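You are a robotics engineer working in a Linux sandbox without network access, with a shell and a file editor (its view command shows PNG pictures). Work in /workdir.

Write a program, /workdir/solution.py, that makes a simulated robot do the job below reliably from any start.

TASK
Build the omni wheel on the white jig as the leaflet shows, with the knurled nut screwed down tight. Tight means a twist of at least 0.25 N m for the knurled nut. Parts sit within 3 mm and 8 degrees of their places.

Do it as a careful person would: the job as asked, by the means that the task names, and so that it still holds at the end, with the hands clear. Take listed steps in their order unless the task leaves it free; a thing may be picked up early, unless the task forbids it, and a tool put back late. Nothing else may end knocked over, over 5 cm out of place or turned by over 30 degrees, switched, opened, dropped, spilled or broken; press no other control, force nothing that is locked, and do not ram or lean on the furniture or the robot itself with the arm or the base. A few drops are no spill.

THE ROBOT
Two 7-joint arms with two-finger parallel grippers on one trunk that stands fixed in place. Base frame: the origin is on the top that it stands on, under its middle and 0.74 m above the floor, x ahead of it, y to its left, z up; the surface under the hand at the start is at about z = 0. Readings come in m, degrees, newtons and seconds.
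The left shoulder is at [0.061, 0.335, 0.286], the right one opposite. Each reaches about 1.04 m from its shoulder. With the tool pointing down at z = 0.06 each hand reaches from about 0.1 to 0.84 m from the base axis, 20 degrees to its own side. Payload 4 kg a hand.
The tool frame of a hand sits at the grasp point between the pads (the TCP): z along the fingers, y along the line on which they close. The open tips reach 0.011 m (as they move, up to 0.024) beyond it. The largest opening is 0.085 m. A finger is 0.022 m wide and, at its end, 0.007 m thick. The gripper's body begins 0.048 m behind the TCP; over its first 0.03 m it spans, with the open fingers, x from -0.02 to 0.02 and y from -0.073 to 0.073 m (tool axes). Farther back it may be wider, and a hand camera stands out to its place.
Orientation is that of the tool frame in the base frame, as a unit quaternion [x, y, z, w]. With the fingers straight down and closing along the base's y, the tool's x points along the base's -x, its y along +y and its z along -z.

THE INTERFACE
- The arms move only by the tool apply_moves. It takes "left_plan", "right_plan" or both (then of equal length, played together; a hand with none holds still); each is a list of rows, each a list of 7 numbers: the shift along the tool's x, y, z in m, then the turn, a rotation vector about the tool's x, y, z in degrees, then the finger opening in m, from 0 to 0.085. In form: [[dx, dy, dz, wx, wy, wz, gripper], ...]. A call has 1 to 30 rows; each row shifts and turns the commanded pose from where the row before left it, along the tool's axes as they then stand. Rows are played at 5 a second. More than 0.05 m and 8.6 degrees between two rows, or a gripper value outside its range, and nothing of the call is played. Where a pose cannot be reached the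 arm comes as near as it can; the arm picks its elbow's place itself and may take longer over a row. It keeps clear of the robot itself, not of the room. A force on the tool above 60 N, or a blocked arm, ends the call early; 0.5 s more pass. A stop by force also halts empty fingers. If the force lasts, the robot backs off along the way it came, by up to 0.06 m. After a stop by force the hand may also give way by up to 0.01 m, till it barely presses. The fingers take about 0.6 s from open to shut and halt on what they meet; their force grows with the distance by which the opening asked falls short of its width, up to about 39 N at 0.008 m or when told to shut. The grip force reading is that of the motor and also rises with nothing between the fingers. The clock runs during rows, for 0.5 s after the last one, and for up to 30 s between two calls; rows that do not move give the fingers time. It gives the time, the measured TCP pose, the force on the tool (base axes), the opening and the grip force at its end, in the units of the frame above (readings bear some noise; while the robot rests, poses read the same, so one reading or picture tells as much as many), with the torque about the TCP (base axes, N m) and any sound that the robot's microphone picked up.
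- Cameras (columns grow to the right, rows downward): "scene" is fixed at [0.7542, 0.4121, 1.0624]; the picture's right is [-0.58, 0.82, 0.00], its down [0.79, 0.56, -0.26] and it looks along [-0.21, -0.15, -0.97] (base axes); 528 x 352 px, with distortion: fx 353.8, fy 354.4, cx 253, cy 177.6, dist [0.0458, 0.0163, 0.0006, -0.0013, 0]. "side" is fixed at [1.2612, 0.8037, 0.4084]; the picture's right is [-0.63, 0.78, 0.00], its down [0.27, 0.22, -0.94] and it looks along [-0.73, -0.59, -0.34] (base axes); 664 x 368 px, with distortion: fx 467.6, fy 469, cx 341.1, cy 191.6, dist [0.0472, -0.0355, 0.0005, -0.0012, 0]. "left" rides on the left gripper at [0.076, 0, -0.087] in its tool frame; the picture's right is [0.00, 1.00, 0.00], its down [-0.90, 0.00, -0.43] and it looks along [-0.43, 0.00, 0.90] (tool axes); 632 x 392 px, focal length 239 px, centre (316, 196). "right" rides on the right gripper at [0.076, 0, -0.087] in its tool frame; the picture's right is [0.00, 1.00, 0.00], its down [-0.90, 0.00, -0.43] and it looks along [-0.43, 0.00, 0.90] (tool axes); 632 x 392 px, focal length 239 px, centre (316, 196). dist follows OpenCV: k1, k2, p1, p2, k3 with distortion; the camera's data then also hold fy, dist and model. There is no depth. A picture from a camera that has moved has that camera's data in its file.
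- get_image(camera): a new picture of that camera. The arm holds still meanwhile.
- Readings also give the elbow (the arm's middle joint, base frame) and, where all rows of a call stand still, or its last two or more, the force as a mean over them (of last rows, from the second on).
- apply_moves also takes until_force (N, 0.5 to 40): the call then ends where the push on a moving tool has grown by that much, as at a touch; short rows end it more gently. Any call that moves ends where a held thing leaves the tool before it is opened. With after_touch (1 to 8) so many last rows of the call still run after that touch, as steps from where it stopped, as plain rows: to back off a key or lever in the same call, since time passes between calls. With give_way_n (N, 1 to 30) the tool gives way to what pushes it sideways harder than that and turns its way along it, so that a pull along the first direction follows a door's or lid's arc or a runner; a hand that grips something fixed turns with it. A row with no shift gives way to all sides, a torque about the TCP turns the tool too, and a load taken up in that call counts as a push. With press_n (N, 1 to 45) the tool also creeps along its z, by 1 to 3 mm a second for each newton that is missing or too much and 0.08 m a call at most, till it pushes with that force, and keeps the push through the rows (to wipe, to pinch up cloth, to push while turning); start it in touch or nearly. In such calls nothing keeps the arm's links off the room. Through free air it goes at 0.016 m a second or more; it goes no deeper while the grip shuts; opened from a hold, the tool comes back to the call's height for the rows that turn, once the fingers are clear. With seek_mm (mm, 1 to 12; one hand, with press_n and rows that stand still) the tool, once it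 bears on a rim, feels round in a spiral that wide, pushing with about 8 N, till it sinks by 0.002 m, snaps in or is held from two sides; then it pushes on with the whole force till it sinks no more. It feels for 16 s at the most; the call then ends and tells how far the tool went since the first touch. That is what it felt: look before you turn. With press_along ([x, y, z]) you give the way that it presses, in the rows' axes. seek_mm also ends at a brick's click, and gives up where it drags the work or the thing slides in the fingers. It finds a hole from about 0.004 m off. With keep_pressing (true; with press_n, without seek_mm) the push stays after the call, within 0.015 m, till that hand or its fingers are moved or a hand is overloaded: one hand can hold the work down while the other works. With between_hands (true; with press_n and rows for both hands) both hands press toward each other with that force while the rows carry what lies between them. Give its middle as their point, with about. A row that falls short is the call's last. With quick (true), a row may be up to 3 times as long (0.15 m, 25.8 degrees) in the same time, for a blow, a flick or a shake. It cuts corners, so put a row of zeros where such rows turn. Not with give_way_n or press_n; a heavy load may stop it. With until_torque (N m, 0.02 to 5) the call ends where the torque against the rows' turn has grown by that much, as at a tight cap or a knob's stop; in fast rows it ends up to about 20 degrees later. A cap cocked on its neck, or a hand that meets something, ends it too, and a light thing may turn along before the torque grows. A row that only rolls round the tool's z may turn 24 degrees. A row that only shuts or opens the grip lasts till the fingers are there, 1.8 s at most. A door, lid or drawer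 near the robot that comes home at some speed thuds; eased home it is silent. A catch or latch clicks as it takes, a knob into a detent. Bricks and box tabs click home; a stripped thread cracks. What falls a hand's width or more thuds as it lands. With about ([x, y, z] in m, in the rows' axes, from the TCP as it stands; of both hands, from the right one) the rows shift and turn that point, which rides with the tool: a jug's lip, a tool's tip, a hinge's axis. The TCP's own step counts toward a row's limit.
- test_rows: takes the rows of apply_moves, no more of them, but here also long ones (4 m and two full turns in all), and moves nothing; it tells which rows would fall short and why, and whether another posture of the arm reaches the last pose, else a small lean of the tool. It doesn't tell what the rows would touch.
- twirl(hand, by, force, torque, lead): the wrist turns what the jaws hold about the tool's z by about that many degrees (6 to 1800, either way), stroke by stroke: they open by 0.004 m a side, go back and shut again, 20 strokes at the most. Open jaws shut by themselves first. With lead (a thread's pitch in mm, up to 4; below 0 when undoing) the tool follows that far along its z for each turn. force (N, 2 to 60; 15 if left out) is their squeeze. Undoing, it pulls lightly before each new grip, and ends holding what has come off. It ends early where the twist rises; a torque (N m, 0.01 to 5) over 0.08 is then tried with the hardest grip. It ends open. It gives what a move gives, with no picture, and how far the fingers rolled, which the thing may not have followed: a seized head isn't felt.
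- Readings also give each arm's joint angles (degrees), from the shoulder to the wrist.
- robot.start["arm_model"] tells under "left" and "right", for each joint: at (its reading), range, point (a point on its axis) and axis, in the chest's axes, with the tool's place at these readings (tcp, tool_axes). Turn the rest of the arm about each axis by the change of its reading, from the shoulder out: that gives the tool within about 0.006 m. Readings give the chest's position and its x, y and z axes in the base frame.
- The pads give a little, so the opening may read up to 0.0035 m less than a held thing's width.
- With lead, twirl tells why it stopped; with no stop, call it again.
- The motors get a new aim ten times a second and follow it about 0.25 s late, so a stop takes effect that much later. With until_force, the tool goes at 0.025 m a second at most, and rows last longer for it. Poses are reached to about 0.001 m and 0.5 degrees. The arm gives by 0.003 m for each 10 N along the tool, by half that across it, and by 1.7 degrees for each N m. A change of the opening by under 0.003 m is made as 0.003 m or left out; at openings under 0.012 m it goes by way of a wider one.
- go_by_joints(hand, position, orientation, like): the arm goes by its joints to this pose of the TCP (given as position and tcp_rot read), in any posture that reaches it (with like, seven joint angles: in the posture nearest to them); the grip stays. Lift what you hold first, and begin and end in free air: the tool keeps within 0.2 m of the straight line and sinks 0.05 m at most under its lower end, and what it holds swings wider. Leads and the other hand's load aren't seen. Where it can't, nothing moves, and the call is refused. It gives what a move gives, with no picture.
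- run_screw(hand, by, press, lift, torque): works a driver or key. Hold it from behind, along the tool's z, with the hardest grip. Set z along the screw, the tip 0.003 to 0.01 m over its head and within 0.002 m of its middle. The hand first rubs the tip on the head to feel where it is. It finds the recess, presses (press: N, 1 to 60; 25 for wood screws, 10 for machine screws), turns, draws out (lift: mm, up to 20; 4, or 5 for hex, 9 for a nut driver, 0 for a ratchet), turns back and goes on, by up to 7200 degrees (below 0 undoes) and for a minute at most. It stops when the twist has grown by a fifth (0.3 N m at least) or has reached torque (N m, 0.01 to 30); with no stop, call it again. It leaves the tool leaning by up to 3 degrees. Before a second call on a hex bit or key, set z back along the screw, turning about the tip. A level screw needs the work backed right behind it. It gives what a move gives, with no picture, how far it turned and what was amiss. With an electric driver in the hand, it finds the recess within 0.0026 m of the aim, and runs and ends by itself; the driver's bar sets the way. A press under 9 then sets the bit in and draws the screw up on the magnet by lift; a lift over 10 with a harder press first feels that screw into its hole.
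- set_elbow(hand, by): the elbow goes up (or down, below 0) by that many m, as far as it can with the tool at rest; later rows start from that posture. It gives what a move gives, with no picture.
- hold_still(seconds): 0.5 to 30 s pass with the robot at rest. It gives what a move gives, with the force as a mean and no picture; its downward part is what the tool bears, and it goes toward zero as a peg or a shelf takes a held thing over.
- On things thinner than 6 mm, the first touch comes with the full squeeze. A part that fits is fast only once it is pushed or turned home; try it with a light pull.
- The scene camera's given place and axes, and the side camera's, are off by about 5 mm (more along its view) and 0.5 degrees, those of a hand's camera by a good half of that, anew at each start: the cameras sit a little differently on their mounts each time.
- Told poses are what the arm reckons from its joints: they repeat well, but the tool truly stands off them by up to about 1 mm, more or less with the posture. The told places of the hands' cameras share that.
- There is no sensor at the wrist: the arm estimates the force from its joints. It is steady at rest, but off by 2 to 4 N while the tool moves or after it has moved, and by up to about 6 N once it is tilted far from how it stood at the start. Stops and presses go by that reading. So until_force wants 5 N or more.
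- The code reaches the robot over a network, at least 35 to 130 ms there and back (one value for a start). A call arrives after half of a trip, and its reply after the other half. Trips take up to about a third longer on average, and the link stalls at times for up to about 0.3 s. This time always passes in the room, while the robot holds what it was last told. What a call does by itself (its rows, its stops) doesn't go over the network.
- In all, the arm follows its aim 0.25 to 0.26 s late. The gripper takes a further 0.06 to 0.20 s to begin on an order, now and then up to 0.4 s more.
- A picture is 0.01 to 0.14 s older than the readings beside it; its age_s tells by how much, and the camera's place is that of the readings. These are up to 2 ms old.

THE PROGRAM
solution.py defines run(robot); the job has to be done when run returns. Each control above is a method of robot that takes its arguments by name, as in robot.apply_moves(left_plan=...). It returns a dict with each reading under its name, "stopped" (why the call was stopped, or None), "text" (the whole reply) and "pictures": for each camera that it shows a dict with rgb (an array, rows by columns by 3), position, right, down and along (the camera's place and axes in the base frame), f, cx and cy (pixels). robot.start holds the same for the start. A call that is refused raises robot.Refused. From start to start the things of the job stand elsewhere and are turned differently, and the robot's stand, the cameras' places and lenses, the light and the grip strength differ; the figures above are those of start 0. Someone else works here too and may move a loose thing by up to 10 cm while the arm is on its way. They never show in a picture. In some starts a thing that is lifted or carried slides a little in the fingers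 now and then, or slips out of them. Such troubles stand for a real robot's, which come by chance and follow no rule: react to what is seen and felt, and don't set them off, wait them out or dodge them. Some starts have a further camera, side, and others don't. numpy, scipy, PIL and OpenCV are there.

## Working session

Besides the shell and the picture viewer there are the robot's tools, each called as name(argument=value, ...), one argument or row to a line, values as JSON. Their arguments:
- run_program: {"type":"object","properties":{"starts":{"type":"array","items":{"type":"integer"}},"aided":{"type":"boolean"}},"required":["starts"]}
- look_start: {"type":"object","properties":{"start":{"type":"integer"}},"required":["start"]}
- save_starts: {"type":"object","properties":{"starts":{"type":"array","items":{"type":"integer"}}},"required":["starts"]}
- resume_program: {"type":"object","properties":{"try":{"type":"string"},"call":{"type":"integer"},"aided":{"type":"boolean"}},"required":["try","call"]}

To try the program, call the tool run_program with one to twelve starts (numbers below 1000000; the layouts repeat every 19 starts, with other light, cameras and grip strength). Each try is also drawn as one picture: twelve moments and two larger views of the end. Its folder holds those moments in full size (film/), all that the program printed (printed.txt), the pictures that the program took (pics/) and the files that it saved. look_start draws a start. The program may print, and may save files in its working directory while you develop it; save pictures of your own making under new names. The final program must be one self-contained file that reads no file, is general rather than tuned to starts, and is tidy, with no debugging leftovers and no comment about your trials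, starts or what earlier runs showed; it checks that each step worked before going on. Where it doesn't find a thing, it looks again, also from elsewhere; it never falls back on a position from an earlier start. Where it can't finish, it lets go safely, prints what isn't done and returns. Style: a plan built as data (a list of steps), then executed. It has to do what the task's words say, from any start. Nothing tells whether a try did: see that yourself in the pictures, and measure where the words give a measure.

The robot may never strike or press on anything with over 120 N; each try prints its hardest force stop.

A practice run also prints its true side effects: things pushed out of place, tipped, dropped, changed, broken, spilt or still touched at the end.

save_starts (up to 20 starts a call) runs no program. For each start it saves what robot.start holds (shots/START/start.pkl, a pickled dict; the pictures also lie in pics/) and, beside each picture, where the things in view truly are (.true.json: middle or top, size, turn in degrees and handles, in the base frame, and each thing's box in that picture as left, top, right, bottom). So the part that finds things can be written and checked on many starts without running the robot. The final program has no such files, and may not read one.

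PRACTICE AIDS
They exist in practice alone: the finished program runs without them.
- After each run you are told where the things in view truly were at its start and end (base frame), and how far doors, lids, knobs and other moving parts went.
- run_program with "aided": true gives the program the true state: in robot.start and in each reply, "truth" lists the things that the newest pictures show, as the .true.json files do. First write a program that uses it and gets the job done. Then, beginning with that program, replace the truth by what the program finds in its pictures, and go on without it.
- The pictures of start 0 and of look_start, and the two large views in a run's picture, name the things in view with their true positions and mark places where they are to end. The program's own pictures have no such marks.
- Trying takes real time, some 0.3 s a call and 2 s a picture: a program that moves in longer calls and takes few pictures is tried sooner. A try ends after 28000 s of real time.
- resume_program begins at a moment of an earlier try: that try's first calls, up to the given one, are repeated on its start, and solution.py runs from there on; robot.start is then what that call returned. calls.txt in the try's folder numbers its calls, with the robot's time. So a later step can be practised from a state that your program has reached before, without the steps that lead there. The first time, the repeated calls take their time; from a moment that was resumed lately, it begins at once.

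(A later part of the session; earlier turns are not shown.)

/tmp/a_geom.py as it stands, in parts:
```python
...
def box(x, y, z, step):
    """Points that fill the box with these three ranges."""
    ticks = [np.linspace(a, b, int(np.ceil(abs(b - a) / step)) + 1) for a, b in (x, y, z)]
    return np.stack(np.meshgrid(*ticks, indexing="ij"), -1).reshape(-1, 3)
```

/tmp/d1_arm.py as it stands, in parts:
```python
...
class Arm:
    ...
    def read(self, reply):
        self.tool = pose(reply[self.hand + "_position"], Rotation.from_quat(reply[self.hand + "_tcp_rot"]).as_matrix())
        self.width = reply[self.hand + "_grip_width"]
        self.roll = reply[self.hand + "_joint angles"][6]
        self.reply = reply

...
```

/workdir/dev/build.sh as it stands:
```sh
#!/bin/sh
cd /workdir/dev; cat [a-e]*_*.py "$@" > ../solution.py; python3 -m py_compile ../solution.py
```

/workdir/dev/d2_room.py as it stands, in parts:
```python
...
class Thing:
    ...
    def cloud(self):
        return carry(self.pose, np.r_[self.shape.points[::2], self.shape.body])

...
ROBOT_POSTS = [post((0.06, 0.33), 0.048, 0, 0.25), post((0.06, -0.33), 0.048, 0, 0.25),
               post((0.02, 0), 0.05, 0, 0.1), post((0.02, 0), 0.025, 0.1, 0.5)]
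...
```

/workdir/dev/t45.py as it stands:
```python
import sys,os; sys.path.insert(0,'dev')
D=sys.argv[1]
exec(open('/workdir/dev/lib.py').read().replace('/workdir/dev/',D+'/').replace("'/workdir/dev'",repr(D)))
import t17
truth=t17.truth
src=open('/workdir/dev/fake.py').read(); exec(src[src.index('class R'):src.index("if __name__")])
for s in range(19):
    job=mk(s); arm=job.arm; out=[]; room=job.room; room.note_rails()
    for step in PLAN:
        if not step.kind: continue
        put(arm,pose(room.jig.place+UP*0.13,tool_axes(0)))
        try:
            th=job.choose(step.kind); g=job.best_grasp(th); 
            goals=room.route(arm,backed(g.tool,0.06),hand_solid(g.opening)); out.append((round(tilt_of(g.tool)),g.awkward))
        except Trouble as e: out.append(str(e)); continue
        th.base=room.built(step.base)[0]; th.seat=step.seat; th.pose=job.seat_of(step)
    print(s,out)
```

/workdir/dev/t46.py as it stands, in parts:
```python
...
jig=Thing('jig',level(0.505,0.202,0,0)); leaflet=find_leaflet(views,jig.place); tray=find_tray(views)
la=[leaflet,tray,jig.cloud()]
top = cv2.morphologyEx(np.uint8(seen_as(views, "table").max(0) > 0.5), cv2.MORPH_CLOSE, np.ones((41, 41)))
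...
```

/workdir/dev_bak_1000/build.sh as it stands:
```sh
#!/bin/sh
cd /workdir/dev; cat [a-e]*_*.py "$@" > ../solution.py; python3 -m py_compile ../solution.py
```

```bash
cd /workdir; python3 - <<'E'
import re
s=open('dev/t46.py').read()
s=s.replace("la=[leaflet,tray,jig.cloud()]","la=[leaflet,tray,*ROBOT_POSTS,jig.cloud()]")
s=re.sub(r"top = .*\nspots = .*\n","spots=np.array([0.46,0.27,0])+box((-0.15, 0.15), (-0.15, 0.15), (0.01, 0.09), 0.012)\n",s)
open('dev/t46.py','w').write(s)
E
python3 dev/t46.py
```

```text
leaflet 0.8976131081581116 [ 0.552 -0.135  0.   ] -170.0
5408
   colour [0.56 0.55 0.52 0.39] [501. 234.  58. -15.  -7. -97.]
0.633220911026001
   colour [0.5  0.49 0.48 0.39] [493. 240.  62. -20. -14. -27.]
1.5794343948364258
3.9716110229492188
[496.5 237.5  54.9] 47 24 0.38
[496.6 236.   51.8] 46 24 0.46
[494.  238.3  55. ] 48 28 0.31
[494.5 238.8  55.3] 48 28 0.32
[496.4 236.   51.6] 43 24 0.46
[496.6 235.9  51.8] 42 24 0.46
[496.3 236.1  51.6] 47 24 0.46
[496.3 236.1  51.5] 46 24 0.46
[496.3 236.1  51.5] 43 24 0.46
[497.2 232.1  49.1] 46 16 0.3
[496.2 236.3  51.7] 47 25 0.46
[496.4 236.   51.6] 42 24 0.46
[496.4 236.   51.7] 42 24 0.46
[496.9 229.8  58.2] 42 11 0.26
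[496.4 236.   51.7] 42 24 0.46
[496.4 236.   51.6] 47 24 0.46
[496.4 236.   51.7] 42 24 0.46
[496.5 235.9  51.7] 43 24 0.46
[495.  233.7  59.5] 46 16 0.3
[496.6 236.   51.9] 42 24 0.46
```

View /tmp/m.png

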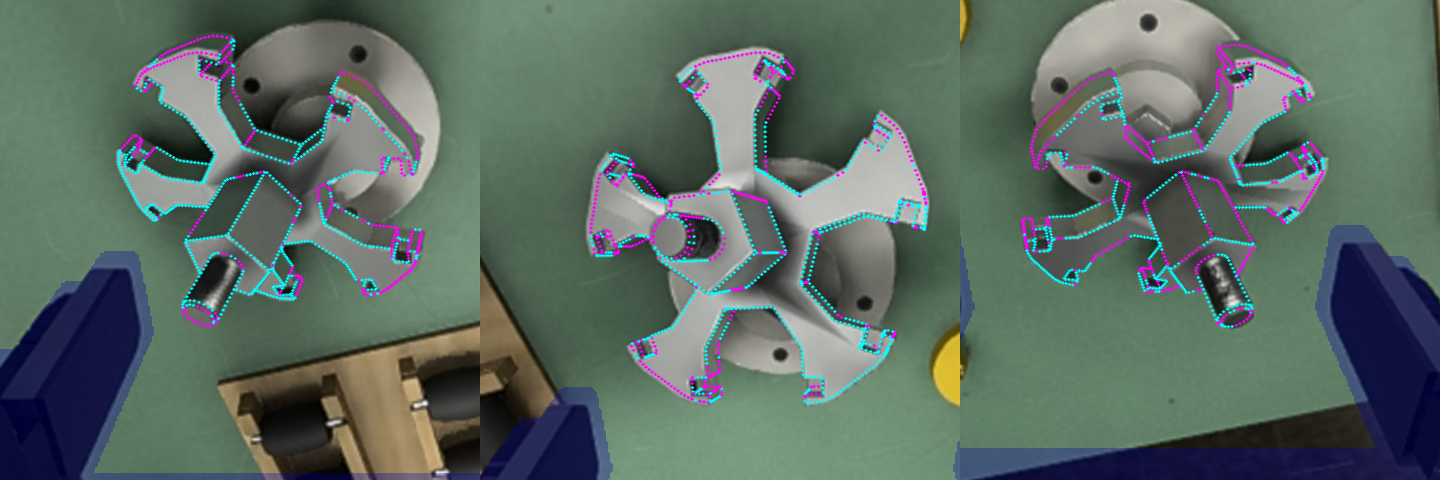

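```bash
cd /workdir/dev; sh build.sh z_dev.py z_drop2.py; cd ..; python3 dev/t45.py 2>&1 | tail -3; nproc
```

```text
    D=sys.argv[1]
      ~~~~~~~~^^^
IndexError: list index out of range
2
```

run_program(
  starts=[1011,2,3,6,11,12,13,100],
  aided=true,
)

```text
start 1011: the program ran to its end; ended at 1198 s after 804 calls; force stops 0; side effects: none; picture: runs/051_start1011/film.png
truly, at the start (base frame, m): hub plate middle [0.503, 0.341, 0.031], turned 59.0 degrees; middle plate middle [0.725, 0.113, 0.013], turned 28.0 degrees; cover plate middle [0.915, 0.222, 0.004], turned -118.0 degrees; thrust washer middle [0.576, 0.137, 0.004], turned 31.0 degrees; wheel roller middle [0.365, 0.259, 0.018], turned 180.0 degrees; wheel roller middle [0.312, 0.259, 0.018], turned 180.0 degrees; wheel roller middle [0.261, 0.259, 0.018], turned 180.0 degrees; wheel roller middle [0.208, 0.259, 0.018], turned 180.0 degrees; wheel roller middle [0.156, 0.259, 0.018], turned 180.0 degrees; wheel roller middle [0.365, 0.175, 0.018], turned 180.0 degrees; wheel roller middle [0.312, 0.175, 0.018], turned 180.0 degrees; wheel roller middle [0.261, 0.175, 0.018], turned 180.0 degrees; wheel roller middle [0.208, 0.175, 0.018], turned 180.0 degrees; wheel roller middle [0.156, 0.175, 0.018], turned 180.0 degrees; knurled nut middle [0.649, 0.298, 0.007], turned 40.0 degrees; leaflet middle [0.547, -0.131, 0.133], turned -170.0 degrees
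truly, at the end (base frame, m): hub plate middle [0.504, 0.201, 0.051], turned 36.0 degrees; middle plate middle [0.505, 0.202, 0.044], turned 37.0 degrees; cover plate middle [0.503, 0.202, 0.06], turned -179.0 degrees; thrust washer middle [0.544, 0.16, 0.068], turned 63.0 degrees; wheel roller middle [0.49, 0.25, 0.028], turned 108.0 degrees; wheel roller middle [0.49, 0.154, 0.028], turned -108.0 degrees; wheel roller middle [0.521, 0.25, 0.053], turned -108.0 degrees; wheel roller middle [0.465, 0.171, 0.053], turned 37.0 degrees; wheel roller middle [0.556, 0.202, 0.053], turned 1.0 degrees; wheel roller middle [0.546, 0.231, 0.028], turned -144.0 degrees; wheel roller middle [0.455, 0.201, 0.028], turned 0.0 degrees; wheel roller middle [0.546, 0.172, 0.028], turned 144.0 degrees; wheel roller middle [0.464, 0.23, 0.053], turned -35.0 degrees; wheel roller middle [0.522, 0.154, 0.053], turned -72.0 degrees; knurled nut middle [0.649, 0.298, 0.007], turned 40.0 degrees; leaflet middle [0.547, -0.131, 0.133], turned -170.0 degrees
hub plate on the jig: the part slipped out of the fingers
middle plate on the hub: the part slipped out of the fingers
middle plate on the hub: the part slipped out of the fingers
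cover plate on the middle plate: the part slipped out of the fingers
cover plate on the middle plate: the part slipped out of the fingers
cover plate on the middle plate: the part slipped out of the fingers
washer on the stud: the part slipped out of the fingers
washer on the stud: the part slipped out of the fingers
washer on the stud: the washer isn't where it was
washer on the stud: the washer isn't where it was
washer on the stud: the washer isn't where it was
washer on the stud: the washer isn't where it was
washer on the stud: the washer isn't where it was
washer on the stud: the washer isn't where it was
washer on the stud: the washer isn't where it was
washer on the stud: the washer isn't where it was
washer on the stud: the washer isn't where it was
washer on the stud: the washer isn't where it was
washer on the stud: the washer isn't where it was
washer on the stud: the washer isn't where it was
Not done: washer on the stud; nut started on the stud; nut screwed down tight.

start 2: the program ran to its end; ended at 1592 s after 1039 calls; force stops 0; side effects: none; picture: runs/051_start2/film.png
truly, at the start (base frame, m): hub plate middle [0.646, 0.263, 0.031], turned -103.0 degrees; middle plate middle [0.521, 0.053, 0.013], turned -45.0 degrees; cover plate middle [0.964, 0.194, 0.004], turned -64.0 degrees; thrust washer middle [0.757, 0.035, 0.004], turned -76.0 degrees; wheel roller middle [0.365, 0.259, 0.018], turned 180.0 degrees; wheel roller middle [0.312, 0.259, 0.018], turned 180.0 degrees; wheel roller middle [0.261, 0.259, 0.018], turned 180.0 degrees; wheel roller middle [0.208, 0.259, 0.018], turned 180.0 degrees; wheel roller middle [0.156, 0.259, 0.018], turned 180.0 degrees; wheel roller middle [0.365, 0.175, 0.018],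 turned 180.0 degrees; wheel roller middle [0.312, 0.175, 0.018], turned 180.0 degrees; wheel roller middle [0.261, 0.175, 0.018], turned 180.0 degrees; wheel roller middle [0.208, 0.175, 0.018], turned 180.0 degrees; wheel roller middle [0.156, 0.175, 0.018], turned 180.0 degrees; knurled nut middle [0.904, 0.069, 0.007], turned 93.0 degrees; leaflet middle [0.478, -0.182, 0.133], turned -172.0 degrees
truly, at the end (base frame, m): hub plate middle [0.506, 0.204, 0.051], turned -109.0 degrees; middle plate middle [0.505, 0.202, 0.044], turned -37.0 degrees; cover plate middle [0.506, 0.201, 0.06], turned -37.0 degrees; thrust washer middle [0.506, 0.202, 0.068], turned -68.0 degrees; wheel roller middle [0.49, 0.25, 0.028], turned -73.0 degrees; wheel roller middle [0.488, 0.154, 0.028], turned 71.0 degrees; wheel roller middle [0.522, 0.25, 0.053], turned -109.0 degrees; wheel roller middle [0.464, 0.173, 0.053], turned 35.0 degrees; wheel roller middle [0.555, 0.201, 0.053], turned -1.0 degrees; wheel roller middle [0.546, 0.231, 0.028], turned -145.0 degrees; wheel roller middle [0.455, 0.203, 0.028], turned 179.0 degrees; wheel roller middle [0.545, 0.172, 0.028], turned 142.0 degrees; wheel roller middle [0.465, 0.232, 0.053], turned -37.0 degrees; wheel roller middle [0.52, 0.154, 0.053], turned -73.0 degrees; knurled nut middle [0.501, 0.191, 0.086], turned 98.0 degrees; leaflet middle [0.478, -0.182, 0.133], turned -172.0 degrees
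hub plate on the jig: the part slipped out of the fingers
hub plate on the jig: no hub is found that can be taken
hub plate on the jig: the part slipped out of the fingers
middle plate on the hub: the part slipped out of the fingers
middle plate on the hub: the part slipped out of the fingers
cover plate on the middle plate: the part slipped out of the fingers
cover plate on the middle plate: there is no free way
cover plate on the middle plate: the part slipped out of the fingers
washer on the stud: the part slipped out of the fingers
washer on the stud: the part slipped out of the fingers
nut started on the stud: the part slipped out of the fingers
nut started on the stud: the part slipped out of the fingers
nut started on the stud: the part slipped out of the fingers
nut screwed down tight: the nut isn't where it was
nut screwed down tight: the nut isn't where it was
nut screwed down tight: the nut isn't where it was
nut screwed down tight: the nut isn't where it was
nut screwed down tight: the nut isn't where it was
nut screwed down tight: the nut isn't where it was
nut screwed down tight: the nut isn't where it was
nut screwed down tight: the nut isn't where it was
nut screwed down tight: the nut isn't where it was
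nut screwed down tight: the nut isn't where it was
nut screwed down tight: the nut isn't where it was
nut screwed down tight: the nut isn't where it was
nut screwed down tight: the nut isn't where it was
nut screwed down tight: the nut isn't where it was
Not done: nut screwed down tight.

start 3: the program ran to its end; ended at 2271 s after 1345 calls; force stops 0; side effects: none; picture: runs/051_start3/film.png
truly, at the start (base frame, m): hub plate middle [0.237, -0.143, 0.031], turned 112.0 degrees; middle plate middle [0.488, -0.077, 0.013], turned -155.0 degrees; cover plate middle [0.252, -0.309, 0.004], turned -82.0 degrees; thrust washer middle [0.461, -0.293, 0.004], turned 56.0 degrees; wheel roller middle [0.636, -0.259, 0.018], turned 0.0 degrees; wheel roller middle [0.688, -0.259, 0.018], turned 0.0 degrees; wheel roller middle [0.74, -0.259, 0.018], turned 0.0 degrees; wheel roller middle [0.792, -0.259, 0.018], turned 0.0 degrees; wheel roller middle [0.844, -0.259, 0.018], turned 0.0 degrees; wheel roller middle [0.636, -0.175, 0.018], turned 0.0 degrees; wheel roller middle [0.688, -0.175, 0.018], turned 0.0 degrees; wheel roller middle [0.74, -0.175, 0.018], turned 0.0 degrees; wheel roller middle [0.792, -0.175, 0.018], turned 0.0 degrees; wheel roller middle [0.844, -0.175, 0.018], turned 0.0 degrees; knurled nut middle [0.077, -0.169, 0.007], turned -2.0 degrees; leaflet middle [0.514, 0.158, 0.133], turned -1.0 degrees
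truly, at the end (base frame, m): hub plate middle [0.497, -0.201, 0.051], turned -144.0 degrees; middle plate middle [0.495, -0.202, 0.044], turned -144.0 degrees; cover plate middle [0.496, -0.204, 0.06], turned -72.0 degrees; thrust washer middle [0.465, -0.246, 0.068], turned 62.0 degrees; wheel roller middle [0.511, -0.154, 0.028], turned -108.0 degrees; wheel roller middle [0.454, -0.231, 0.028], turned 36.0 degrees; wheel roller middle [0.536, -0.172, 0.053], turned 35.0 degrees; wheel roller middle [0.445, -0.202, 0.053], turned 0.0 degrees; wheel roller middle [0.536, -0.232, 0.053], turned 143.0 degrees; wheel roller middle [0.545, -0.202, 0.028], turned 0.0 degrees; wheel roller middle [0.454, -0.172, 0.028], turned -36.0 degrees; wheel roller middle [0.511, -0.25, 0.028], turned -72.0 degrees; wheel roller middle [0.48, -0.154, 0.053], turned -72.0 degrees; wheel roller middle [0.48, -0.25, 0.053], turned -108.0 degrees; knurled nut middle [0.077, -0.169, 0.007], turned -2.0 degrees; leaflet middle [0.514, 0.158, 0.133], turned -1.0 degrees
hub plate on the jig: the part slipped out of the fingers
hub plate on the jig: the part slipped out of the fingers
hub plate on the jig: no hub is found that can be taken
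hub plate on the jig: no hub is found that can be taken
hub plate on the jig: no hub is found that can be taken
hub plate on the jig: no hub is found that can be taken
hub plate on the jig: no hub is found that can be taken
hub plate on the jig: no hub is found that can be taken
middle plate on the hub: the part slipped out of the fingers
middle plate on the hub: the middle isn't where it was
middle plate on the hub: the middle isn't where it was
middle plate on the hub: the middle isn't where it was
middle plate on the hub: the middle isn't where it was
middle plate on the hub: the middle isn't where it was
middle plate on the hub: the middle isn't where it was
middle plate on the hub: the middle isn't where it was
middle plate on the hub: the part slipped out of the fingers
cover plate on the middle plate: the part slipped out of the fingers
cover plate on the middle plate: the cover isn't where it was
cover plate on the middle plate: the cover isn't where it was
cover plate on the middle plate: the part slipped out of the fingers
washer on the stud: the part slipped out of the fingers
washer on the stud: the washer isn't where it was
washer on the stud: the washer can't be reached
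washer on the stud: the washer isn't where it was
washer on the stud: the washer isn't where it was
washer on the stud: the washer isn't where it was
washer on the stud: the washer isn't where it was
washer on the stud: the washer isn't where it was
washer on the stud: the washer isn't where it was
washer on the stud: the washer isn't where it was
washer on the stud: the washer isn't where it was
washer on the stud: the washer isn't where it was
washer on the stud: the washer isn't where it was
washer on the stud: the washer isn't where it was
Not done: washer on the stud; nut started on the stud; nut screwed down tight.

start 6: the program ran to its end; ended at 1566 s after 909 calls; force stops 0; side effects: none; picture: runs/051_start6/film.png
truly, at the start (base frame, m): hub plate middle [0.491, 0.319, 0.031], turned -151.0 degrees; middle plate middle [0.471, 0.088, 0.013], turned 166.0 degrees; cover plate middle [0.72, 0.247, 0.004], turned -148.0 degrees; thrust washer middle [0.872, 0.147, 0.004], turned 16.0 degrees; wheel roller middle [0.365, 0.259, 0.018], turned 180.0 degrees; wheel roller middle [0.312, 0.259, 0.018], turned 180.0 degrees; wheel roller middle [0.261, 0.259, 0.018], turned 180.0 degrees; wheel roller middle [0.208, 0.259, 0.018], turned 180.0 degrees; wheel roller middle [0.156, 0.259, 0.018], turned 180.0 degrees; wheel roller middle [0.365, 0.175, 0.018], turned 180.0 degrees; wheel roller middle [0.312, 0.175, 0.018], turned 180.0 degrees; wheel roller middle [0.261, 0.175, 0.018], turned 180.0 degrees; wheel roller middle [0.208, 0.175, 0.018], turned 180.0 degrees; wheel roller middle [0.156, 0.175, 0.018], turned 180.0 degrees; knurled nut middle [0.954, 0.076, 0.007], turned -49.0 degrees; leaflet middle [0.557, -0.176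, 0.133], turned -178.0 degrees
truly, at the end (base frame, m): hub plate middle [0.507, 0.202, 0.051], turned 177.0 degrees; middle plate middle [0.505, 0.202, 0.044], turned 177.0 degrees; cover plate middle [0.503, 0.202, 0.06], turned 177.0 degrees; thrust washer middle [0.505, 0.201, 0.068], turned 19.0 degrees; wheel roller middle [0.492, 0.25, 0.028], turned -74.0 degrees; wheel roller middle [0.487, 0.155, 0.028], turned -111.0 degrees; wheel roller middle [0.523, 0.249, 0.053], turned -111.0 degrees; wheel roller middle [0.463, 0.175, 0.053], turned -147.0 degrees; wheel roller middle [0.556, 0.199, 0.053], turned -3.0 degrees; wheel roller middle [0.547, 0.23, 0.028], turned -147.0 degrees; wheel roller middle [0.455, 0.204, 0.028], turned 177.0 degrees; wheel roller middle [0.544, 0.171, 0.028], turned 141.0 degrees; wheel roller middle [0.466, 0.234, 0.053], turned -39.0 degrees; wheel roller middle [0.518, 0.154, 0.053], turned -75.0 degrees; knurled nut middle [0.505, 0.202, 0.079], turned 104.0 degrees; leaflet middle [0.557, -0.176, 0.133], turned -178.0 degrees
hub plate on the jig: the part slipped out of the fingers
hub plate on the jig: the part slipped out of the fingers
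hub plate on the jig: the part slipped out of the fingers
middle plate on the hub: the part slipped out of the fingers
roller 1 in the middle plate: the roller isn't seen in the hand
cover plate on the middle plate: the part slipped out of the fingers
cover plate on the middle plate: the part slipped out of the fingers
washer on the stud: the part slipped out of the fingers
washer on the stud: the part slipped out of the fingers
nut started on the stud: the part slipped out of the fingers
nut started on the stud: the part slipped out of the fingers
The wheel is built and its nut is tight.

start 11: the program ran to its end; ended at 1826 s after 1027 calls; force stops 0; side effects: none; picture: runs/051_start11/film.png
truly, at the start (base frame, m): hub plate middle [0.625, 0.295, 0.031], turned 40.0 degrees; middle plate middle [0.725, 0.096, 0.013], turned 173.0 degrees; cover plate middle [0.85, 0.252, 0.004], turned -96.0 degrees; thrust washer middle [0.979, 0.174, 0.004], turned -42.0 degrees; wheel roller middle [0.365, 0.259, 0.018], turned 180.0 degrees; wheel roller middle [0.312, 0.259, 0.018], turned 180.0 degrees; wheel roller middle [0.261, 0.259, 0.018], turned 180.0 degrees; wheel roller middle [0.208, 0.259, 0.018], turned 180.0 degrees; wheel roller middle [0.156, 0.259, 0.018], turned 180.0 degrees; wheel roller middle [0.365, 0.175, 0.018], turned 180.0 degrees; wheel roller middle [0.312, 0.175, 0.018], turned 180.0 degrees; wheel roller middle [0.261, 0.175, 0.018], turned 180.0 degrees; wheel roller middle [0.208, 0.175, 0.018], turned 180.0 degrees; wheel roller middle [0.156, 0.175, 0.018], turned 180.0 degrees; knurled nut middle [0.974, 0.335, 0.007], turned -178.0 degrees; leaflet middle [0.472, -0.179, 0.133], turned -176.0 degrees
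truly, at the end (base frame, m): hub plate middle [0.504, 0.201, 0.051], turned 36.0 degrees; middle plate middle [0.505, 0.201, 0.044], turned 180.0 degrees; cover plate middle [0.505, 0.2, 0.06], turned -108.0 degrees; thrust washer middle [0.506, 0.201, 0.068], turned -9.0 degrees; wheel roller middle [0.49, 0.25, 0.028], turned -72.0 degrees; wheel roller middle [0.489, 0.154, 0.028], turned -108.0 degrees; wheel roller middle [0.521, 0.249, 0.053], turned 72.0 degrees; wheel roller middle [0.465, 0.172, 0.053], turned 36.0 degrees; wheel roller middle [0.555, 0.201, 0.053], turned 180.0 degrees; wheel roller middle [0.546, 0.231, 0.028], turned -144.0 degrees; wheel roller middle [0.455, 0.202, 0.028], turned 179.0 degrees; wheel roller middle [0.546, 0.172, 0.028], turned -36.0 degrees; wheel roller middle [0.465, 0.231, 0.053], turned -36.0 degrees; wheel roller middle [0.521, 0.154, 0.053], turned -72.0 degrees; knurled nut middle [0.505, 0.202, 0.079], turned -56.0 degrees; leaflet middle [0.472, -0.179, 0.133], turned -176.0 degrees
hub plate on the jig: the part slipped out of the fingers
hub plate on the jig: the part slipped out of the fingers
middle plate on the hub: the part slipped out of the fingers
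middle plate on the hub: the part slipped out of the fingers
cover plate on the middle plate: the part slipped out of the fingers
cover plate on the middle plate: the part slipped out of the fingers
washer on the stud: the part slipped out of the fingers
washer on the stud: the part slipped out of the fingers
nut started on the stud: the part slipped out of the fingers
nut started on the stud: the nut doesn't stay put
nut started on the stud: the part slipped out of the fingers
The wheel is built and its nut is tight.

start 12: the program ran to its end; ended at 816 s after 547 calls; force stops 0; side effects: none; picture: runs/051_start12/film.png
truly, at the start (base frame, m): hub plate middle [0.607, 0.298, 0.031], turned 103.0 degrees; middle plate middle [0.694, 0.077, 0.013], turned 145.0 degrees; cover plate middle [0.878, 0.244, 0.004], turned 11.0 degrees; thrust washer middle [1.0, 0.28, 0.004], turned -118.0 degrees; wheel roller middle [0.415, 0.259, 0.018], turned 180.0 degrees; wheel roller middle [0.362, 0.259, 0.018], turned 180.0 degrees; wheel roller middle [0.311, 0.259, 0.018], turned 180.0 degrees; wheel roller middle [0.258, 0.259, 0.018], turned 180.0 degrees; wheel roller middle [0.206, 0.259, 0.018], turned 180.0 degrees; wheel roller middle [0.415, 0.175, 0.018], turned 180.0 degrees; wheel roller middle [0.362, 0.175, 0.018], turned 180.0 degrees; wheel roller middle [0.311, 0.175, 0.018], turned 180.0 degrees; wheel roller middle [0.258, 0.175, 0.018], turned 180.0 degrees; wheel roller middle [0.206, 0.175, 0.018], turned 180.0 degrees; knurled nut middle [0.764, 0.219, 0.007], turned -83.0 degrees; leaflet middle [0.466, -0.166, 0.133], turned 172.0 degrees
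truly, at the end (base frame, m): hub plate middle [0.563, 0.187, 0.056], turned 124.0 degrees; middle plate middle [0.694, 0.077, 0.013], turned 145.0 degrees; cover plate middle [0.878, 0.244, 0.004], turned 11.0 degrees; thrust washer middle [1.0, 0.28, 0.004], turned -118.0 degrees; wheel roller middle [0.415, 0.259, 0.018], turned 180.0 degrees; wheel roller middle [0.362, 0.259, 0.018], turned 180.0 degrees; wheel roller middle [0.311, 0.259, 0.018], turned 180.0 degrees; wheel roller middle [0.258, 0.259, 0.018], turned 180.0 degrees; wheel roller middle [0.206, 0.259, 0.018], turned 180.0 degrees; wheel roller middle [0.638, 0.295, 0.012], turned -132.0 degrees; wheel roller middle [0.362, 0.175, 0.018], turned 180.0 degrees; wheel roller middle [0.311, 0.175, 0.018], turned 180.0 degrees; wheel roller middle [0.258, 0.175, 0.018], turned 180.0 degrees; wheel roller middle [0.206, 0.175, 0.018], turned 180.0 degrees; knurled nut middle [0.764, 0.219, 0.007], turned -83.0 degrees; leaflet middle [0.466, -0.166, 0.133], turned 172.0 degrees
hub plate on the jig: the part slipped out of the fingers
hub plate on the jig: the part slipped out of the fingers
roller 1 in the hub plate: the hub isn't seen
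roller 1 in the hub plate: the hub isn't seen
roller 1 in the hub plate: the hub isn't seen
roller 1 in the hub plate: the hub isn't seen
roller 1 in the hub plate: the hub isn't seen
roller 1 in the hub plate: the hub isn't seen
roller 1 in the hub plate: the hub isn't seen
roller 1 in the hub plate: the hub isn't seen
roller 1 in the hub plate: the hub isn't seen
roller 1 in the hub plate: the hub isn't seen
roller 1 in the hub plate: the hub isn't seen
roller 1 in the hub plate: the hub isn't seen
roller 1 in the hub plate: the hub isn't seen
roller 1 in the hub plate: the hub isn't seen
Not done: roller 1 in the hub plate; roller 2 in the hub plate; roller 3 in the hub plate; roller 4 in the hub plate; roller 5 in the hub plate; middle plate on the hub; roller 1 in the middle plate; roller 2 in the middle plate; roller 3 in the middle plate; roller 4 in the middle plate; roller 5 in the middle plate; cover plate on the middle plate; washer on the stud; nut started on the stud; nut screwed down tight.

start 13: the program ran to its end; ended at 1671 s after 939 calls; force stops 0; side effects: none; picture: runs/051_start13/film.png
truly, at the start (base frame, m): hub plate middle [0.559, 0.294, 0.031], turned -67.0 degrees; middle plate middle [0.752, 0.318, 0.013], turned 147.0 degrees; cover plate middle [0.95, 0.169, 0.004], turned -29.0 degrees; thrust washer middle [0.542, 0.12, 0.004], turned 124.0 degrees; wheel roller middle [0.365, 0.259, 0.018], turned 180.0 degrees; wheel roller middle [0.312, 0.259, 0.018], turned 180.0 degrees; wheel roller middle [0.261, 0.259, 0.018], turned 180.0 degrees; wheel roller middle [0.208, 0.259, 0.018], turned 180.0 degrees; wheel roller middle [0.156, 0.259, 0.018], turned 180.0 degrees; wheel roller middle [0.365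, 0.175, 0.018], turned 180.0 degrees; wheel roller middle [0.312, 0.175, 0.018], turned 180.0 degrees; wheel roller middle [0.261, 0.175, 0.018], turned 180.0 degrees; wheel roller middle [0.208, 0.175, 0.018], turned 180.0 degrees; wheel roller middle [0.156, 0.175, 0.018], turned 180.0 degrees; knurled nut middle [0.788, -0.059, 0.007], turned 102.0 degrees; leaflet middle [0.494, -0.047, 0.133], turned -173.0 degrees
truly, at the end (base frame, m): hub plate middle [0.504, 0.203, 0.051], turned -37.0 degrees; middle plate middle [0.505, 0.202, 0.044], turned 179.0 degrees; cover plate middle [0.506, 0.2, 0.06], turned -37.0 degrees; thrust washer middle [0.505, 0.201, 0.068], turned 140.0 degrees; wheel roller middle [0.491, 0.25, 0.028], turned 107.0 degrees; wheel roller middle [0.489, 0.154, 0.028], turned -109.0 degrees; wheel roller middle [0.521, 0.249, 0.053], turned -109.0 degrees; wheel roller middle [0.464, 0.173, 0.053], turned 35.0 degrees; wheel roller middle [0.555, 0.2, 0.053], turned 179.0 degrees; wheel roller middle [0.546, 0.231, 0.028], turned -144.0 degrees; wheel roller middle [0.455, 0.202, 0.028], turned 179.0 degrees; wheel roller middle [0.546, 0.171, 0.028], turned 143.0 degrees; wheel roller middle [0.465, 0.232, 0.053], turned -37.0 degrees; wheel roller middle [0.519, 0.154, 0.053], turned -73.0 degrees; knurled nut middle [0.505, 0.202, 0.079], turned -149.0 degrees; leaflet middle [0.494, -0.047, 0.133], turned -173.0 degrees
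hub plate on the jig: the part slipped out of the fingers
hub plate on the jig: the part slipped out of the fingers
middle plate on the hub: the part slipped out of the fingers
middle plate on the hub: the part slipped out of the fingers
cover plate on the middle plate: the part slipped out of the fingers
cover plate on the middle plate: the part slipped out of the fingers
washer on the stud: the part slipped out of the fingers
washer on the stud: the part slipped out of the fingers
nut started on the stud: the part slipped out of the fingers
nut started on the stud: the nut doesn't stay put
nut started on the stud: the part slipped out of the fingers
The wheel is built and its nut is tight.

start 100: the program ran to its end; ended at 1598 s after 896 calls; force stops 0; side effects: none; picture: runs/051_start100/film.png
truly, at the start (base frame, m): hub plate middle [0.635, 0.216, 0.031], turned 6.0 degrees; middle plate middle [0.842, 0.153, 0.013], turned -12.0 degrees; cover plate middle [0.783, 0.32, 0.004], turned 86.0 degrees; thrust washer middle [0.538, 0.072, 0.004], turned -147.0 degrees; wheel roller middle [0.365, 0.259, 0.018], turned 180.0 degrees; wheel roller middle [0.312, 0.259, 0.018], turned 180.0 degrees; wheel roller middle [0.261, 0.259, 0.018], turned 180.0 degrees; wheel roller middle [0.208, 0.259, 0.018], turned 180.0 degrees; wheel roller middle [0.156, 0.259, 0.018], turned 180.0 degrees; wheel roller middle [0.365, 0.175, 0.018], turned 180.0 degrees; wheel roller middle [0.312, 0.175, 0.018], turned 180.0 degrees; wheel roller middle [0.261, 0.175, 0.018], turned 180.0 degrees; wheel roller middle [0.208, 0.175, 0.018], turned 180.0 degrees; wheel roller middle [0.156, 0.175, 0.018], turned 180.0 degrees; knurled nut middle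 [0.979, 0.093, 0.007], turned -172.0 degrees; leaflet middle [0.549, -0.173, 0.133], turned 175.0 degrees
truly, at the end (base frame, m): hub plate middle [0.504, 0.201, 0.051], turned 34.0 degrees; middle plate middle [0.505, 0.202, 0.044], turned -38.0 degrees; cover plate middle [0.505, 0.204, 0.06], turned 106.0 degrees; thrust washer middle [0.505, 0.202, 0.068], turned 98.0 degrees; wheel roller middle [0.492, 0.251, 0.028], turned -75.0 degrees; wheel roller middle [0.487, 0.155, 0.028], turned -110.0 degrees; wheel roller middle [0.522, 0.249, 0.053], turned 70.0 degrees; wheel roller middle [0.463, 0.174, 0.053], turned 34.0 degrees; wheel roller middle [0.555, 0.2, 0.053], turned 177.0 degrees; wheel roller middle [0.547, 0.23, 0.028], turned -146.0 degrees; wheel roller middle [0.455, 0.204, 0.028], turned 177.0 degrees; wheel roller middle [0.545, 0.17, 0.028], turned 142.0 degrees; wheel roller middle [0.466, 0.233, 0.053], turned -38.0 degrees; wheel roller middle [0.518, 0.154, 0.053], turned -75.0 degrees; knurled nut middle [0.505, 0.202, 0.079], turned -127.0 degrees; leaflet middle [0.549, -0.173, 0.133], turned 175.0 degrees
hub plate on the jig: the part slipped out of the fingers
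hub plate on the jig: the part slipped out of the fingers
middle plate on the hub: the part slipped out of the fingers
middle plate on the hub: the part slipped out of the fingers
cover plate on the middle plate: the part slipped out of the fingers
cover plate on the middle plate: the part slipped out of the fingers
washer on the stud: the part slipped out of the fingers
washer on the stud: the part slipped out of the fingers
nut started on the stud: the part slipped out of the fingers
nut started on the stud: the part slipped out of the fingers
The wheel is built and its nut is tight.
```

```bash
cd /workdir; for s in 1011 2 3 6 11 12 13 100; do echo "=== $s"; grep -E "INJECT|TRUTH|FALLEN" runs/051_start$s/log.txt | cut -c1-170 | uniq | awk '!seen[$0]++' | head -42; done
```

```text
=== 1011
INJECT late hub at [0.506 0.202 0.058] off 0
  TRUTH hub {(0.504, 0.201, 0.051, 36.0, 0)} survey []
INJECT late middle at [0.501 0.218 0.115] off 16
  TRUTH middle {(0.445, 0.265, 0.035, 69.0, 25)} survey []
  FALLEN 50 middle mid [445.7 265.3  35.5] yaw -76 tilt 25 q 0.60 close 3
INJECT late middle at [0.473 0.213 0.117] off 34
  TRUTH middle {(0.438, 0.201, 0.043, 71.0, 32)} survey []
  FALLEN 68 middle mid [438.5 200.5  43.1] yaw -6 tilt 33 q 0.60 close 3
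  TRUTH cover {(0.767, 0.22, 0.004, -119.0, 0)} survey [array([769., 222.,   0.])]
INJECT late cover at [0.579 0.191 0.112] off 75
  TRUTH cover {(0.607, 0.177, 0.036, -138.0, 34)} survey []
  FALLEN 110 cover mid [608.4 178.5  35.3] yaw 7 tilt 34 q 0.56 close 3
INJECT late cover at [0.49  0.254 0.112] off 55
  TRUTH cover {(0.461, 0.299, 0.033, -179.0, 32)} survey []
  FALLEN 128 cover mid [463.2 299.   33.2] yaw -114 tilt 32 q 0.70 close 3
INJECT late washer at [0.556 0.158 0.11 ] off 67
  TRUTH washer {(0.576, 0.14, 0.004, 67.0, 180)} survey [array([578., 141.,   0.])]
INJECT late washer at [0.544 0.16  0.111] off 57
  TRUTH washer {(0.544, 0.16, 0.068, 63.0, 179)} survey [array([602., 133.,   0.])]
  TRUTH washer {(0.544, 0.16, 0.068, 63.0, 179)} survey [array([604., 139.,   0.])]
  TRUTH washer {(0.544, 0.16, 0.068, 63.0, 179)} survey [array([604., 138.,   0.])]
  TRUTH washer {(0.544, 0.16, 0.068, 63.0, 179)} survey [array([602., 134.,   0.])]
  TRUTH washer {(0.544, 0.16, 0.068, 63.0, 179)} survey [array([601., 134.,   0.])]
  TRUTH washer {(0.544, 0.16, 0.068, 63.0, 179)} survey [array([602., 132.,   0.])]
  TRUTH washer {(0.544, 0.16, 0.068, 63.0, 179)} survey [array([601., 133.,   0.])]
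  TRUTH washer {(0.544, 0.16, 0.068, 63.0, 179)} survey [array([603., 133.,   0.])]
=== 2
INJECT late hub at [0.505 0.201 0.054] off 0
  TRUTH hub {(0.508, 0.176, 0.054, -86.0, 26)} survey []
  FALLEN 25 hub mid [507.7 215.3  49.3] yaw -52 tilt 45 q 0.19 close 3
  FALLEN 40 hub mid [507.8 174.9  53.5] yaw -160 tilt 27 q 0.59 close 3
INJECT late hub at [0.523 0.194 0.058] off 19
  TRUTH hub {(0.557, 0.193, 0.045, -113.0, 14)} survey []
  FALLEN 58 hub mid [556.1 191.7  44.6] yaw -113 tilt 14 q 0.62 close 3
INJECT late middle at [0.521 0.171 0.116] off 35
  TRUTH middle {(0.535, 0.115, 0.034, -34.0, 22)} survey [array([534., 111.,   0.])]
INJECT late middle at [0.529 0.163 0.116] off 46
  TRUTH middle {(0.531, 0.12, 0.036, -43.0, 24)} survey []
  FALLEN 101 middle mid [531.3 120.3  36.2] yaw 26 tilt 24 q 0.62 close 3
INJECT late cover at [0.549 0.203 0.112] off 45
  TRUTH cover {(0.63, 0.198, 0.004, -37.0, 0)} survey [array([629., 198.,   0.])]
  TRUTH cover {(0.672, 0.204, 0.004, -35.0, 0)} survey [array([671., 205.,   0.])]
INJECT late cover at [0.542 0.163 0.111] off 54
  TRUTH cover {(0.589, 0.162, 0.037, -82.0, 38)} survey []
  FALLEN 148 cover mid [588.2 163.4  38.5] yaw -143 tilt 38 q 0.63 close 3
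INJECT late washer at [0.474 0.197 0.11 ] off 31
  TRUTH washer {(0.475, 0.196, 0.068, -66.0, 0)} survey []
  FALLEN 171 washer mid [474.3 196.3  67.8] yaw -109 tilt 1 q 0.82 close 3
INJECT late washer at [0.479 0.199 0.111] off 26
  TRUTH washer {(0.477, 0.199, 0.068, -69.0, 0)} survey []
  FALLEN 187 washer mid [476.6 199.4  67.9] yaw -116 tilt 1 q 0.83 close 3
  TRUTH nut {(0.822, 0.103, 0.007, 93.0, 0)} survey [array([821., 103.,   0.])]
INJECT late nut at [0.474 0.198 0.106] off 31
  TRUTH nut {(0.473, 0.198, 0.075, 99.0, 18)} survey []
  FALLEN 213 nut mid [472.9 197.5  75.3] yaw 174 tilt 18 q 0.59 close 3
INJECT late nut at [0.504 0.198 0.107] off 4
  TRUTH nut {(0.501, 0.191, 0.086, 98.0, 32)} survey []
=== 3
INJECT late hub at [ 0.496 -0.203  0.055] off 1
  TRUTH hub {(0.499, -0.226, 0.055, -176.0, 26)} survey []
  FALLEN 27 hub mid [ 497.6 -226.2   54.8] yaw -176 tilt 26 q 0.68 close 3
INJECT late hub at [ 0.495 -0.202  0.055] off 0
  TRUTH hub {(0.458, -0.195, 0.051, -111.0, 22)} survey []
  FALLEN 45 hub mid [ 472.8 -194.1   36. ] yaw 43 tilt 9 q 0.22 close 3
  FALLEN 60 hub mid [ 473.3 -194.4   35.7] yaw 41 tilt 10 q 0.22 close 3
  FALLEN 75 hub mid [ 472.6 -193.4   35.6] yaw -174 tilt 9 q 0.21 close 3
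  FALLEN 90 hub mid [ 473.1 -193.8   35.5] yaw 42 tilt 10 q 0.21 close 3
  FALLEN 105 hub mid [ 469.8 -199.5   39.6] yaw 35 tilt 11 q 0.21 close 3
  FALLEN 120 hub mid [ 472.5 -193.2   39.1] yaw 110 tilt 2 q 0.21 close 3
  FALLEN 135 hub mid [ 457.5 -196.4   50.7] yaw 34 tilt 22 q 0.57 close 3
INJECT late middle at [ 0.459 -0.174  0.117] off 47
  TRUTH middle {(0.418, -0.117, 0.031, -148.0, 20)} survey [array([ 408., -107.,    0.])]
  TRUTH middle {(0.418, -0.117, 0.031, -148.0, 20)} survey [array([ 408., -109.,    0.])]
  TRUTH middle {(0.418, -0.117, 0.031, -148.0, 20)} survey [array([ 407., -109.,    0.])]
  TRUTH middle {(0.418, -0.117, 0.031, -148.0, 20)} survey [array([ 406., -108.,    0.])]
  TRUTH middle {(0.418, -0.117, 0.031, -148.0, 20)} survey [array([ 406., -109.,    0.])]
  TRUTH middle {(0.418, -0.117, 0.031, -148.0, 20)} survey [array([ 416., -109.,    0.])]
INJECT late middle at [ 0.425 -0.135  0.086] off 98
  TRUTH middle {(0.424, -0.133, 0.034, -144.0, 23)} survey []
  FALLEN 206 middle mid [ 424.5 -132.9   33.5] yaw 69 tilt 23 q 0.66 close 3
INJECT late cover at [ 0.418 -0.243  0.097] off 88
  TRUTH cover {(0.4, -0.251, 0.033, -75.0, 29)} survey [array([ 398., -248.,    0.])]
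  TRUTH cover {(0.4, -0.251, 0.033, -75.0, 29)} survey [array([ 399., -248.,    0.])]
  TRUTH cover {(0.4, -0.251, 0.033, -75.0, 29)} survey []
  FALLEN 252 cover mid [ 399.8 -249.9   33.2] yaw 73 tilt 29 q 0.65 close 3
INJECT late cover at [ 0.447 -0.238  0.103] off 61
  TRUTH cover {(0.427, -0.259, 0.04, -67.0, 37)} survey []
  FALLEN 270 cover mid [ 426.2 -257.9   39.8] yaw -5 tilt 37 q 0.68 close 3
INJECT late washer at [ 0.467 -0.246  0.096] off 52
  TRUTH washer {(0.465, -0.246, 0.068, 62.0, 1)} survey [array([ 456., -280.,    0.])]
  TRUTH washer {(0.465, -0.246, 0.068, 62.0, 1)} survey [array([ 462., -281.,    0.])]
  TRUTH washer {(0.465, -0.246, 0.068, 62.0, 1)} survey [array([ 461., -278.,    0.])]
  TRUTH washer {(0.465, -0.246, 0.068, 62.0, 1)} survey [array([ 455., -280.,    0.])]
  TRUTH washer {(0.465, -0.246, 0.068, 62.0, 1)} survey [array([ 455., -279.,    0.])]
  TRUTH washer {(0.465, -0.246, 0.068, 62.0, 1)} survey [array([ 455., -281.,    0.])]
  TRUTH washer {(0.465, -0.246, 0.068, 62.0, 1)} survey [array([ 456., -279.,    0.])]
  TRUTH washer {(0.465, -0.246, 0.068, 62.0, 1)} survey [array([ 455., -278.,    0.])]
=== 6
INJECT late hub at [0.501 0.235 0.06 ] off 34
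  TRUTH hub {(0.507, 0.255, 0.044, -174.0, 14)} survey []
  FALLEN 27 hub mid [506.  255.1  43.9] yaw -174 tilt 14 q 0.58 close 3
INJECT late hub at [0.574 0.162 0.058] off 79
  TRUTH hub {(0.58, 0.156, 0.04, 180.0, 10)} survey [array([572., 154.,   0.])]
  TRUTH hub {(0.507, 0.202, 0.051, 180.0, 0)} survey []
INJECT late middle at [0.509 0.191 0.116] off 12
  TRUTH middle {(0.505, 0.199, 0.069, -179.0, 17)} survey []
INJECT late cover at [0.566 0.179 0.112] off 64
  TRUTH cover {(0.593, 0.184, 0.041, -174.0, 40)} survey []
  FALLEN 106 cover mid [595.1 184.7  39.3] yaw -174 tilt 40 q 0.55 close 3
INJECT late cover at [0.473 0.174 0.111] off 43
  TRUTH cover {(0.407, 0.126, 0.007, -172.0, 3)} survey [array([411., 125.,   0.])]
INJECT late washer at [0.53  0.199 0.111] off 25
  TRUTH washer {(0.531, 0.2, 0.074, 13.0, 29)} survey []
  FALLEN 133 washer mid [531.1 200.2  73.8] yaw 119 tilt 28 q 0.69 close 3
INJECT late washer at [0.485 0.204 0.111] off 20
  TRUTH washer {(0.481, 0.204, 0.077, 7.0, 27)} survey []
  FALLEN 151 washer mid [481.6 204.5  76.7] yaw -111 tilt 28 q 0.74 close 3
INJECT late nut at [0.502 0.209 0.106] off 8
  TRUTH nut {(0.483, 0.228, 0.074, -55.0, 23)} survey []
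  FALLEN 175 nut mid [483.6 227.4  74.2] yaw 32 tilt 26 q 0.55 close 3
INJECT late nut at [0.474 0.216 0.096] off 35
  TRUTH nut {(0.472, 0.216, 0.074, -36.0, 17)} survey []
  FALLEN 195 nut mid [472.9 214.5  75.1] yaw 96 tilt 47 q 0.34 close 3
=== 11
INJECT late hub at [0.529 0.219 0.058] off 29
  TRUTH hub {(0.539, 0.231, 0.05, 38.0, 20)} survey []
  FALLEN 25 hub mid [540.3 231.6  48.4] yaw -35 tilt 20 q 0.54 close 3
INJECT late hub at [0.519 0.215 0.058] off 19
  TRUTH hub {(0.532, 0.229, 0.051, 41.0, 22)} survey []
  FALLEN 43 hub mid [533.3 230.6  49.6] yaw -33 tilt 22 q 0.55 close 3
INJECT late middle at [0.575 0.176 0.115] off 75
  TRUTH middle {(0.59, 0.168, 0.033, -180.0, 21)} survey []
  FALLEN 79 middle mid [589.7 167.8  32.1] yaw -38 tilt 21 q 0.62 close 3
INJECT late middle at [0.536 0.295 0.084] off 98
  TRUTH middle {(0.534, 0.293, 0.033, 176.0, 21)} survey [array([539., 294.,   0.])]
INJECT late cover at [0.512 0.157 0.111] off 46
  TRUTH cover {(0.517, 0.097, 0.034, -128.0, 34)} survey []
  FALLEN 124 cover mid [518.1  98.1  34.9] yaw 93 tilt 34 q 0.63 close 3
INJECT late cover at [0.543 0.231 0.111] off 48
  TRUTH cover {(0.579, 0.261, 0.038, -106.0, 34)} survey []
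  FALLEN 142 cover mid [579.5 262.4  37. ] yaw 32 tilt 34 q 0.62 close 3
INJECT late washer at [0.51  0.208 0.111] off 8
  TRUTH washer {(0.508, 0.213, 0.08, -28.0, 48)} survey []
  FALLEN 165 washer mid [508.3 213.3  79.5] yaw 172 tilt 48 q 0.73 close 3
INJECT late washer at [0.493 0.244 0.093] off 44
  TRUTH washer {(0.494, 0.244, 0.068, -8.0, 0)} survey []
  FALLEN 183 washer mid [494.3 244.2  67.4] yaw -55 tilt 1 q 0.78 close 3
INJECT late nut at [0.539 0.236 0.107] off 49
  TRUTH nut {(0.539, 0.235, 0.071, -173.0, 0)} survey []
  FALLEN 205 nut mid [540.  235.8  73.2] yaw 178 tilt 28 q 0.39 close 3
  FALLEN 224 nut mid [539.7 235.1  70.3] yaw -104 tilt 4 q 0.62 close 3
INJECT late nut at [0.526 0.236 0.099] off 40
  TRUTH nut {(0.53, 0.236, 0.071, -176.0, 1)} survey []
  FALLEN 241 nut mid [530.9 235.4  70.6] yaw -65 tilt 3 q 0.63 close 3
=== 12
INJECT late hub at [0.569 0.227 0.059] off 29
  TRUTH hub {(0.573, 0.25, 0.045, 114.0, 14)} survey []
  FALLEN 25 hub mid [570.6 250.2  41.8] yaw 114 tilt 14 q 0.69 close 3
INJECT late hub at [0.559 0.205 0.058] off 5
  TRUTH hub {(0.563, 0.187, 0.056, 124.0, 22)} survey []
=== 13
INJECT late hub at [0.522 0.231 0.059] off 34
  TRUTH hub {(0.536, 0.254, 0.042, -44.0, 12)} survey []
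  FALLEN 25 hub mid [537.5 252.2  42.3] yaw -44 tilt 12 q 0.58 close 3
INJECT late hub at [0.515 0.202 0.058] off 10
  TRUTH hub {(0.503, 0.203, 0.051, -36.0, 0)} survey []
INJECT late middle at [0.486 0.258 0.094] off 60
  TRUTH middle {(0.457, 0.28, 0.033, 178.0, 21)} survey []
  FALLEN 68 middle mid [456.8 280.3  32.5] yaw -38 tilt 21 q 0.62 close 3
INJECT late middle at [0.486 0.259 0.094] off 61
  TRUTH middle {(0.451, 0.276, 0.032, -174.0, 21)} survey []
  FALLEN 86 middle mid [450.6 276.2  32. ] yaw -29 tilt 21 q 0.63 close 3
INJECT late cover at [0.599 0.204 0.111] off 94
  TRUTH cover {(0.612, 0.21, 0.034, -43.0, 34)} survey []
  FALLEN 124 cover mid [610.5 211.3  34.8] yaw 178 tilt 34 q 0.59 close 3
INJECT late cover at [0.502 0.218 0.111] off 16
  TRUTH cover {(0.504, 0.218, 0.081, -34.0, 24)} survey []
  FALLEN 142 cover mid [502.7 219.   79.9] yaw -179 tilt 24 q 0.69 close 3
INJECT late washer at [0.527 0.145 0.096] off 61
  TRUTH washer {(0.544, 0.106, 0.004, -84.0, 180)} survey [array([544., 106.,   0.])]
INJECT late washer at [0.521 0.137 0.096] off 67
  TRUTH washer {(0.528, 0.12, 0.004, 136.0, 0)} survey [array([528., 120.,   0.])]
INJECT late nut at [0.506 0.241 0.094] off 39
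  TRUTH nut {(0.506, 0.242, 0.071, 99.0, 1)} survey []
  FALLEN 179 nut mid [505.2 242.6  71.2] yaw -10 tilt 43 q 0.34 close 3
  FALLEN 198 nut mid [504.6 240.4  74.1] yaw -167 tilt 31 q 0.39 close 3
INJECT late nut at [0.524 0.231 0.097] off 35
  TRUTH nut {(0.533, 0.233, 0.071, 86.0, 1)} survey []
  FALLEN 216 nut mid [533.4 233.3  71.4] yaw 48 tilt 2 q 0.62 close 3
=== 100
INJECT late hub at [0.548 0.207 0.059] off 44
  TRUTH hub {(0.56, 0.206, 0.044, 30.0, 13)} survey []
  FALLEN 25 hub mid [561.  206.6  42.7] yaw 174 tilt 13 q 0.52 close 3
INJECT late hub at [0.51  0.203 0.059] off 5
  TRUTH hub {(0.503, 0.201, 0.051, 36.0, 0)} survey []
INJECT late middle at [0.455 0.238 0.103] off 61
  TRUTH middle {(0.446, 0.269, 0.033, -16.0, 22)} survey []
  FALLEN 70 middle mid [445.7 269.1  32.6] yaw 126 tilt 22 q 0.57 close 3
INJECT late middle at [0.523 0.259 0.101] off 59
  TRUTH middle {(0.53, 0.274, 0.039, -40.0, 27)} survey []
  FALLEN 88 middle mid [529.6 273.6  38.8] yaw 104 tilt 27 q 0.55 close 3
INJECT late cover at [0.553 0.217 0.112] off 51
  TRUTH cover {(0.6, 0.256, 0.033, 105.0, 30)} survey []
  FALLEN 127 cover mid [599.5 254.6  31.9] yaw -42 tilt 29 q 0.51 close 3
INJECT late cover at [0.528 0.216 0.111] off 27
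  TRUTH cover {(0.53, 0.224, 0.068, 108.0, 1)} survey []
  FALLEN 145 cover mid [530.6 222.2  68.1] yaw 108 tilt 1 q 0.62 close 3
INJECT late washer at [0.513 0.212 0.111] off 13
  TRUTH washer {(0.514, 0.226, 0.074, -148.0, 30)} survey []
  FALLEN 164 washer mid [513.8 225.5  73.5] yaw 66 tilt 29 q 0.73 close 3
INJECT late washer at [0.52  0.258 0.092] off 58
  TRUTH washer {(0.534, 0.305, 0.004, 97.0, 180)} survey [array([534., 306.,   0.])]
INJECT late nut at [0.556 0.186 0.107] off 54
  TRUTH nut {(0.557, 0.187, 0.071, 180.0, 2)} survey []
  FALLEN 192 nut mid [557.  186.3  70.8] yaw 41 tilt 3 q 0.56 close 3
INJECT late nut at [0.536 0.258 0.096] off 64
  TRUTH nut {(0.615, 0.359, 0.007, 107.0, 0)} survey [array([613., 359.,   0.])]
```

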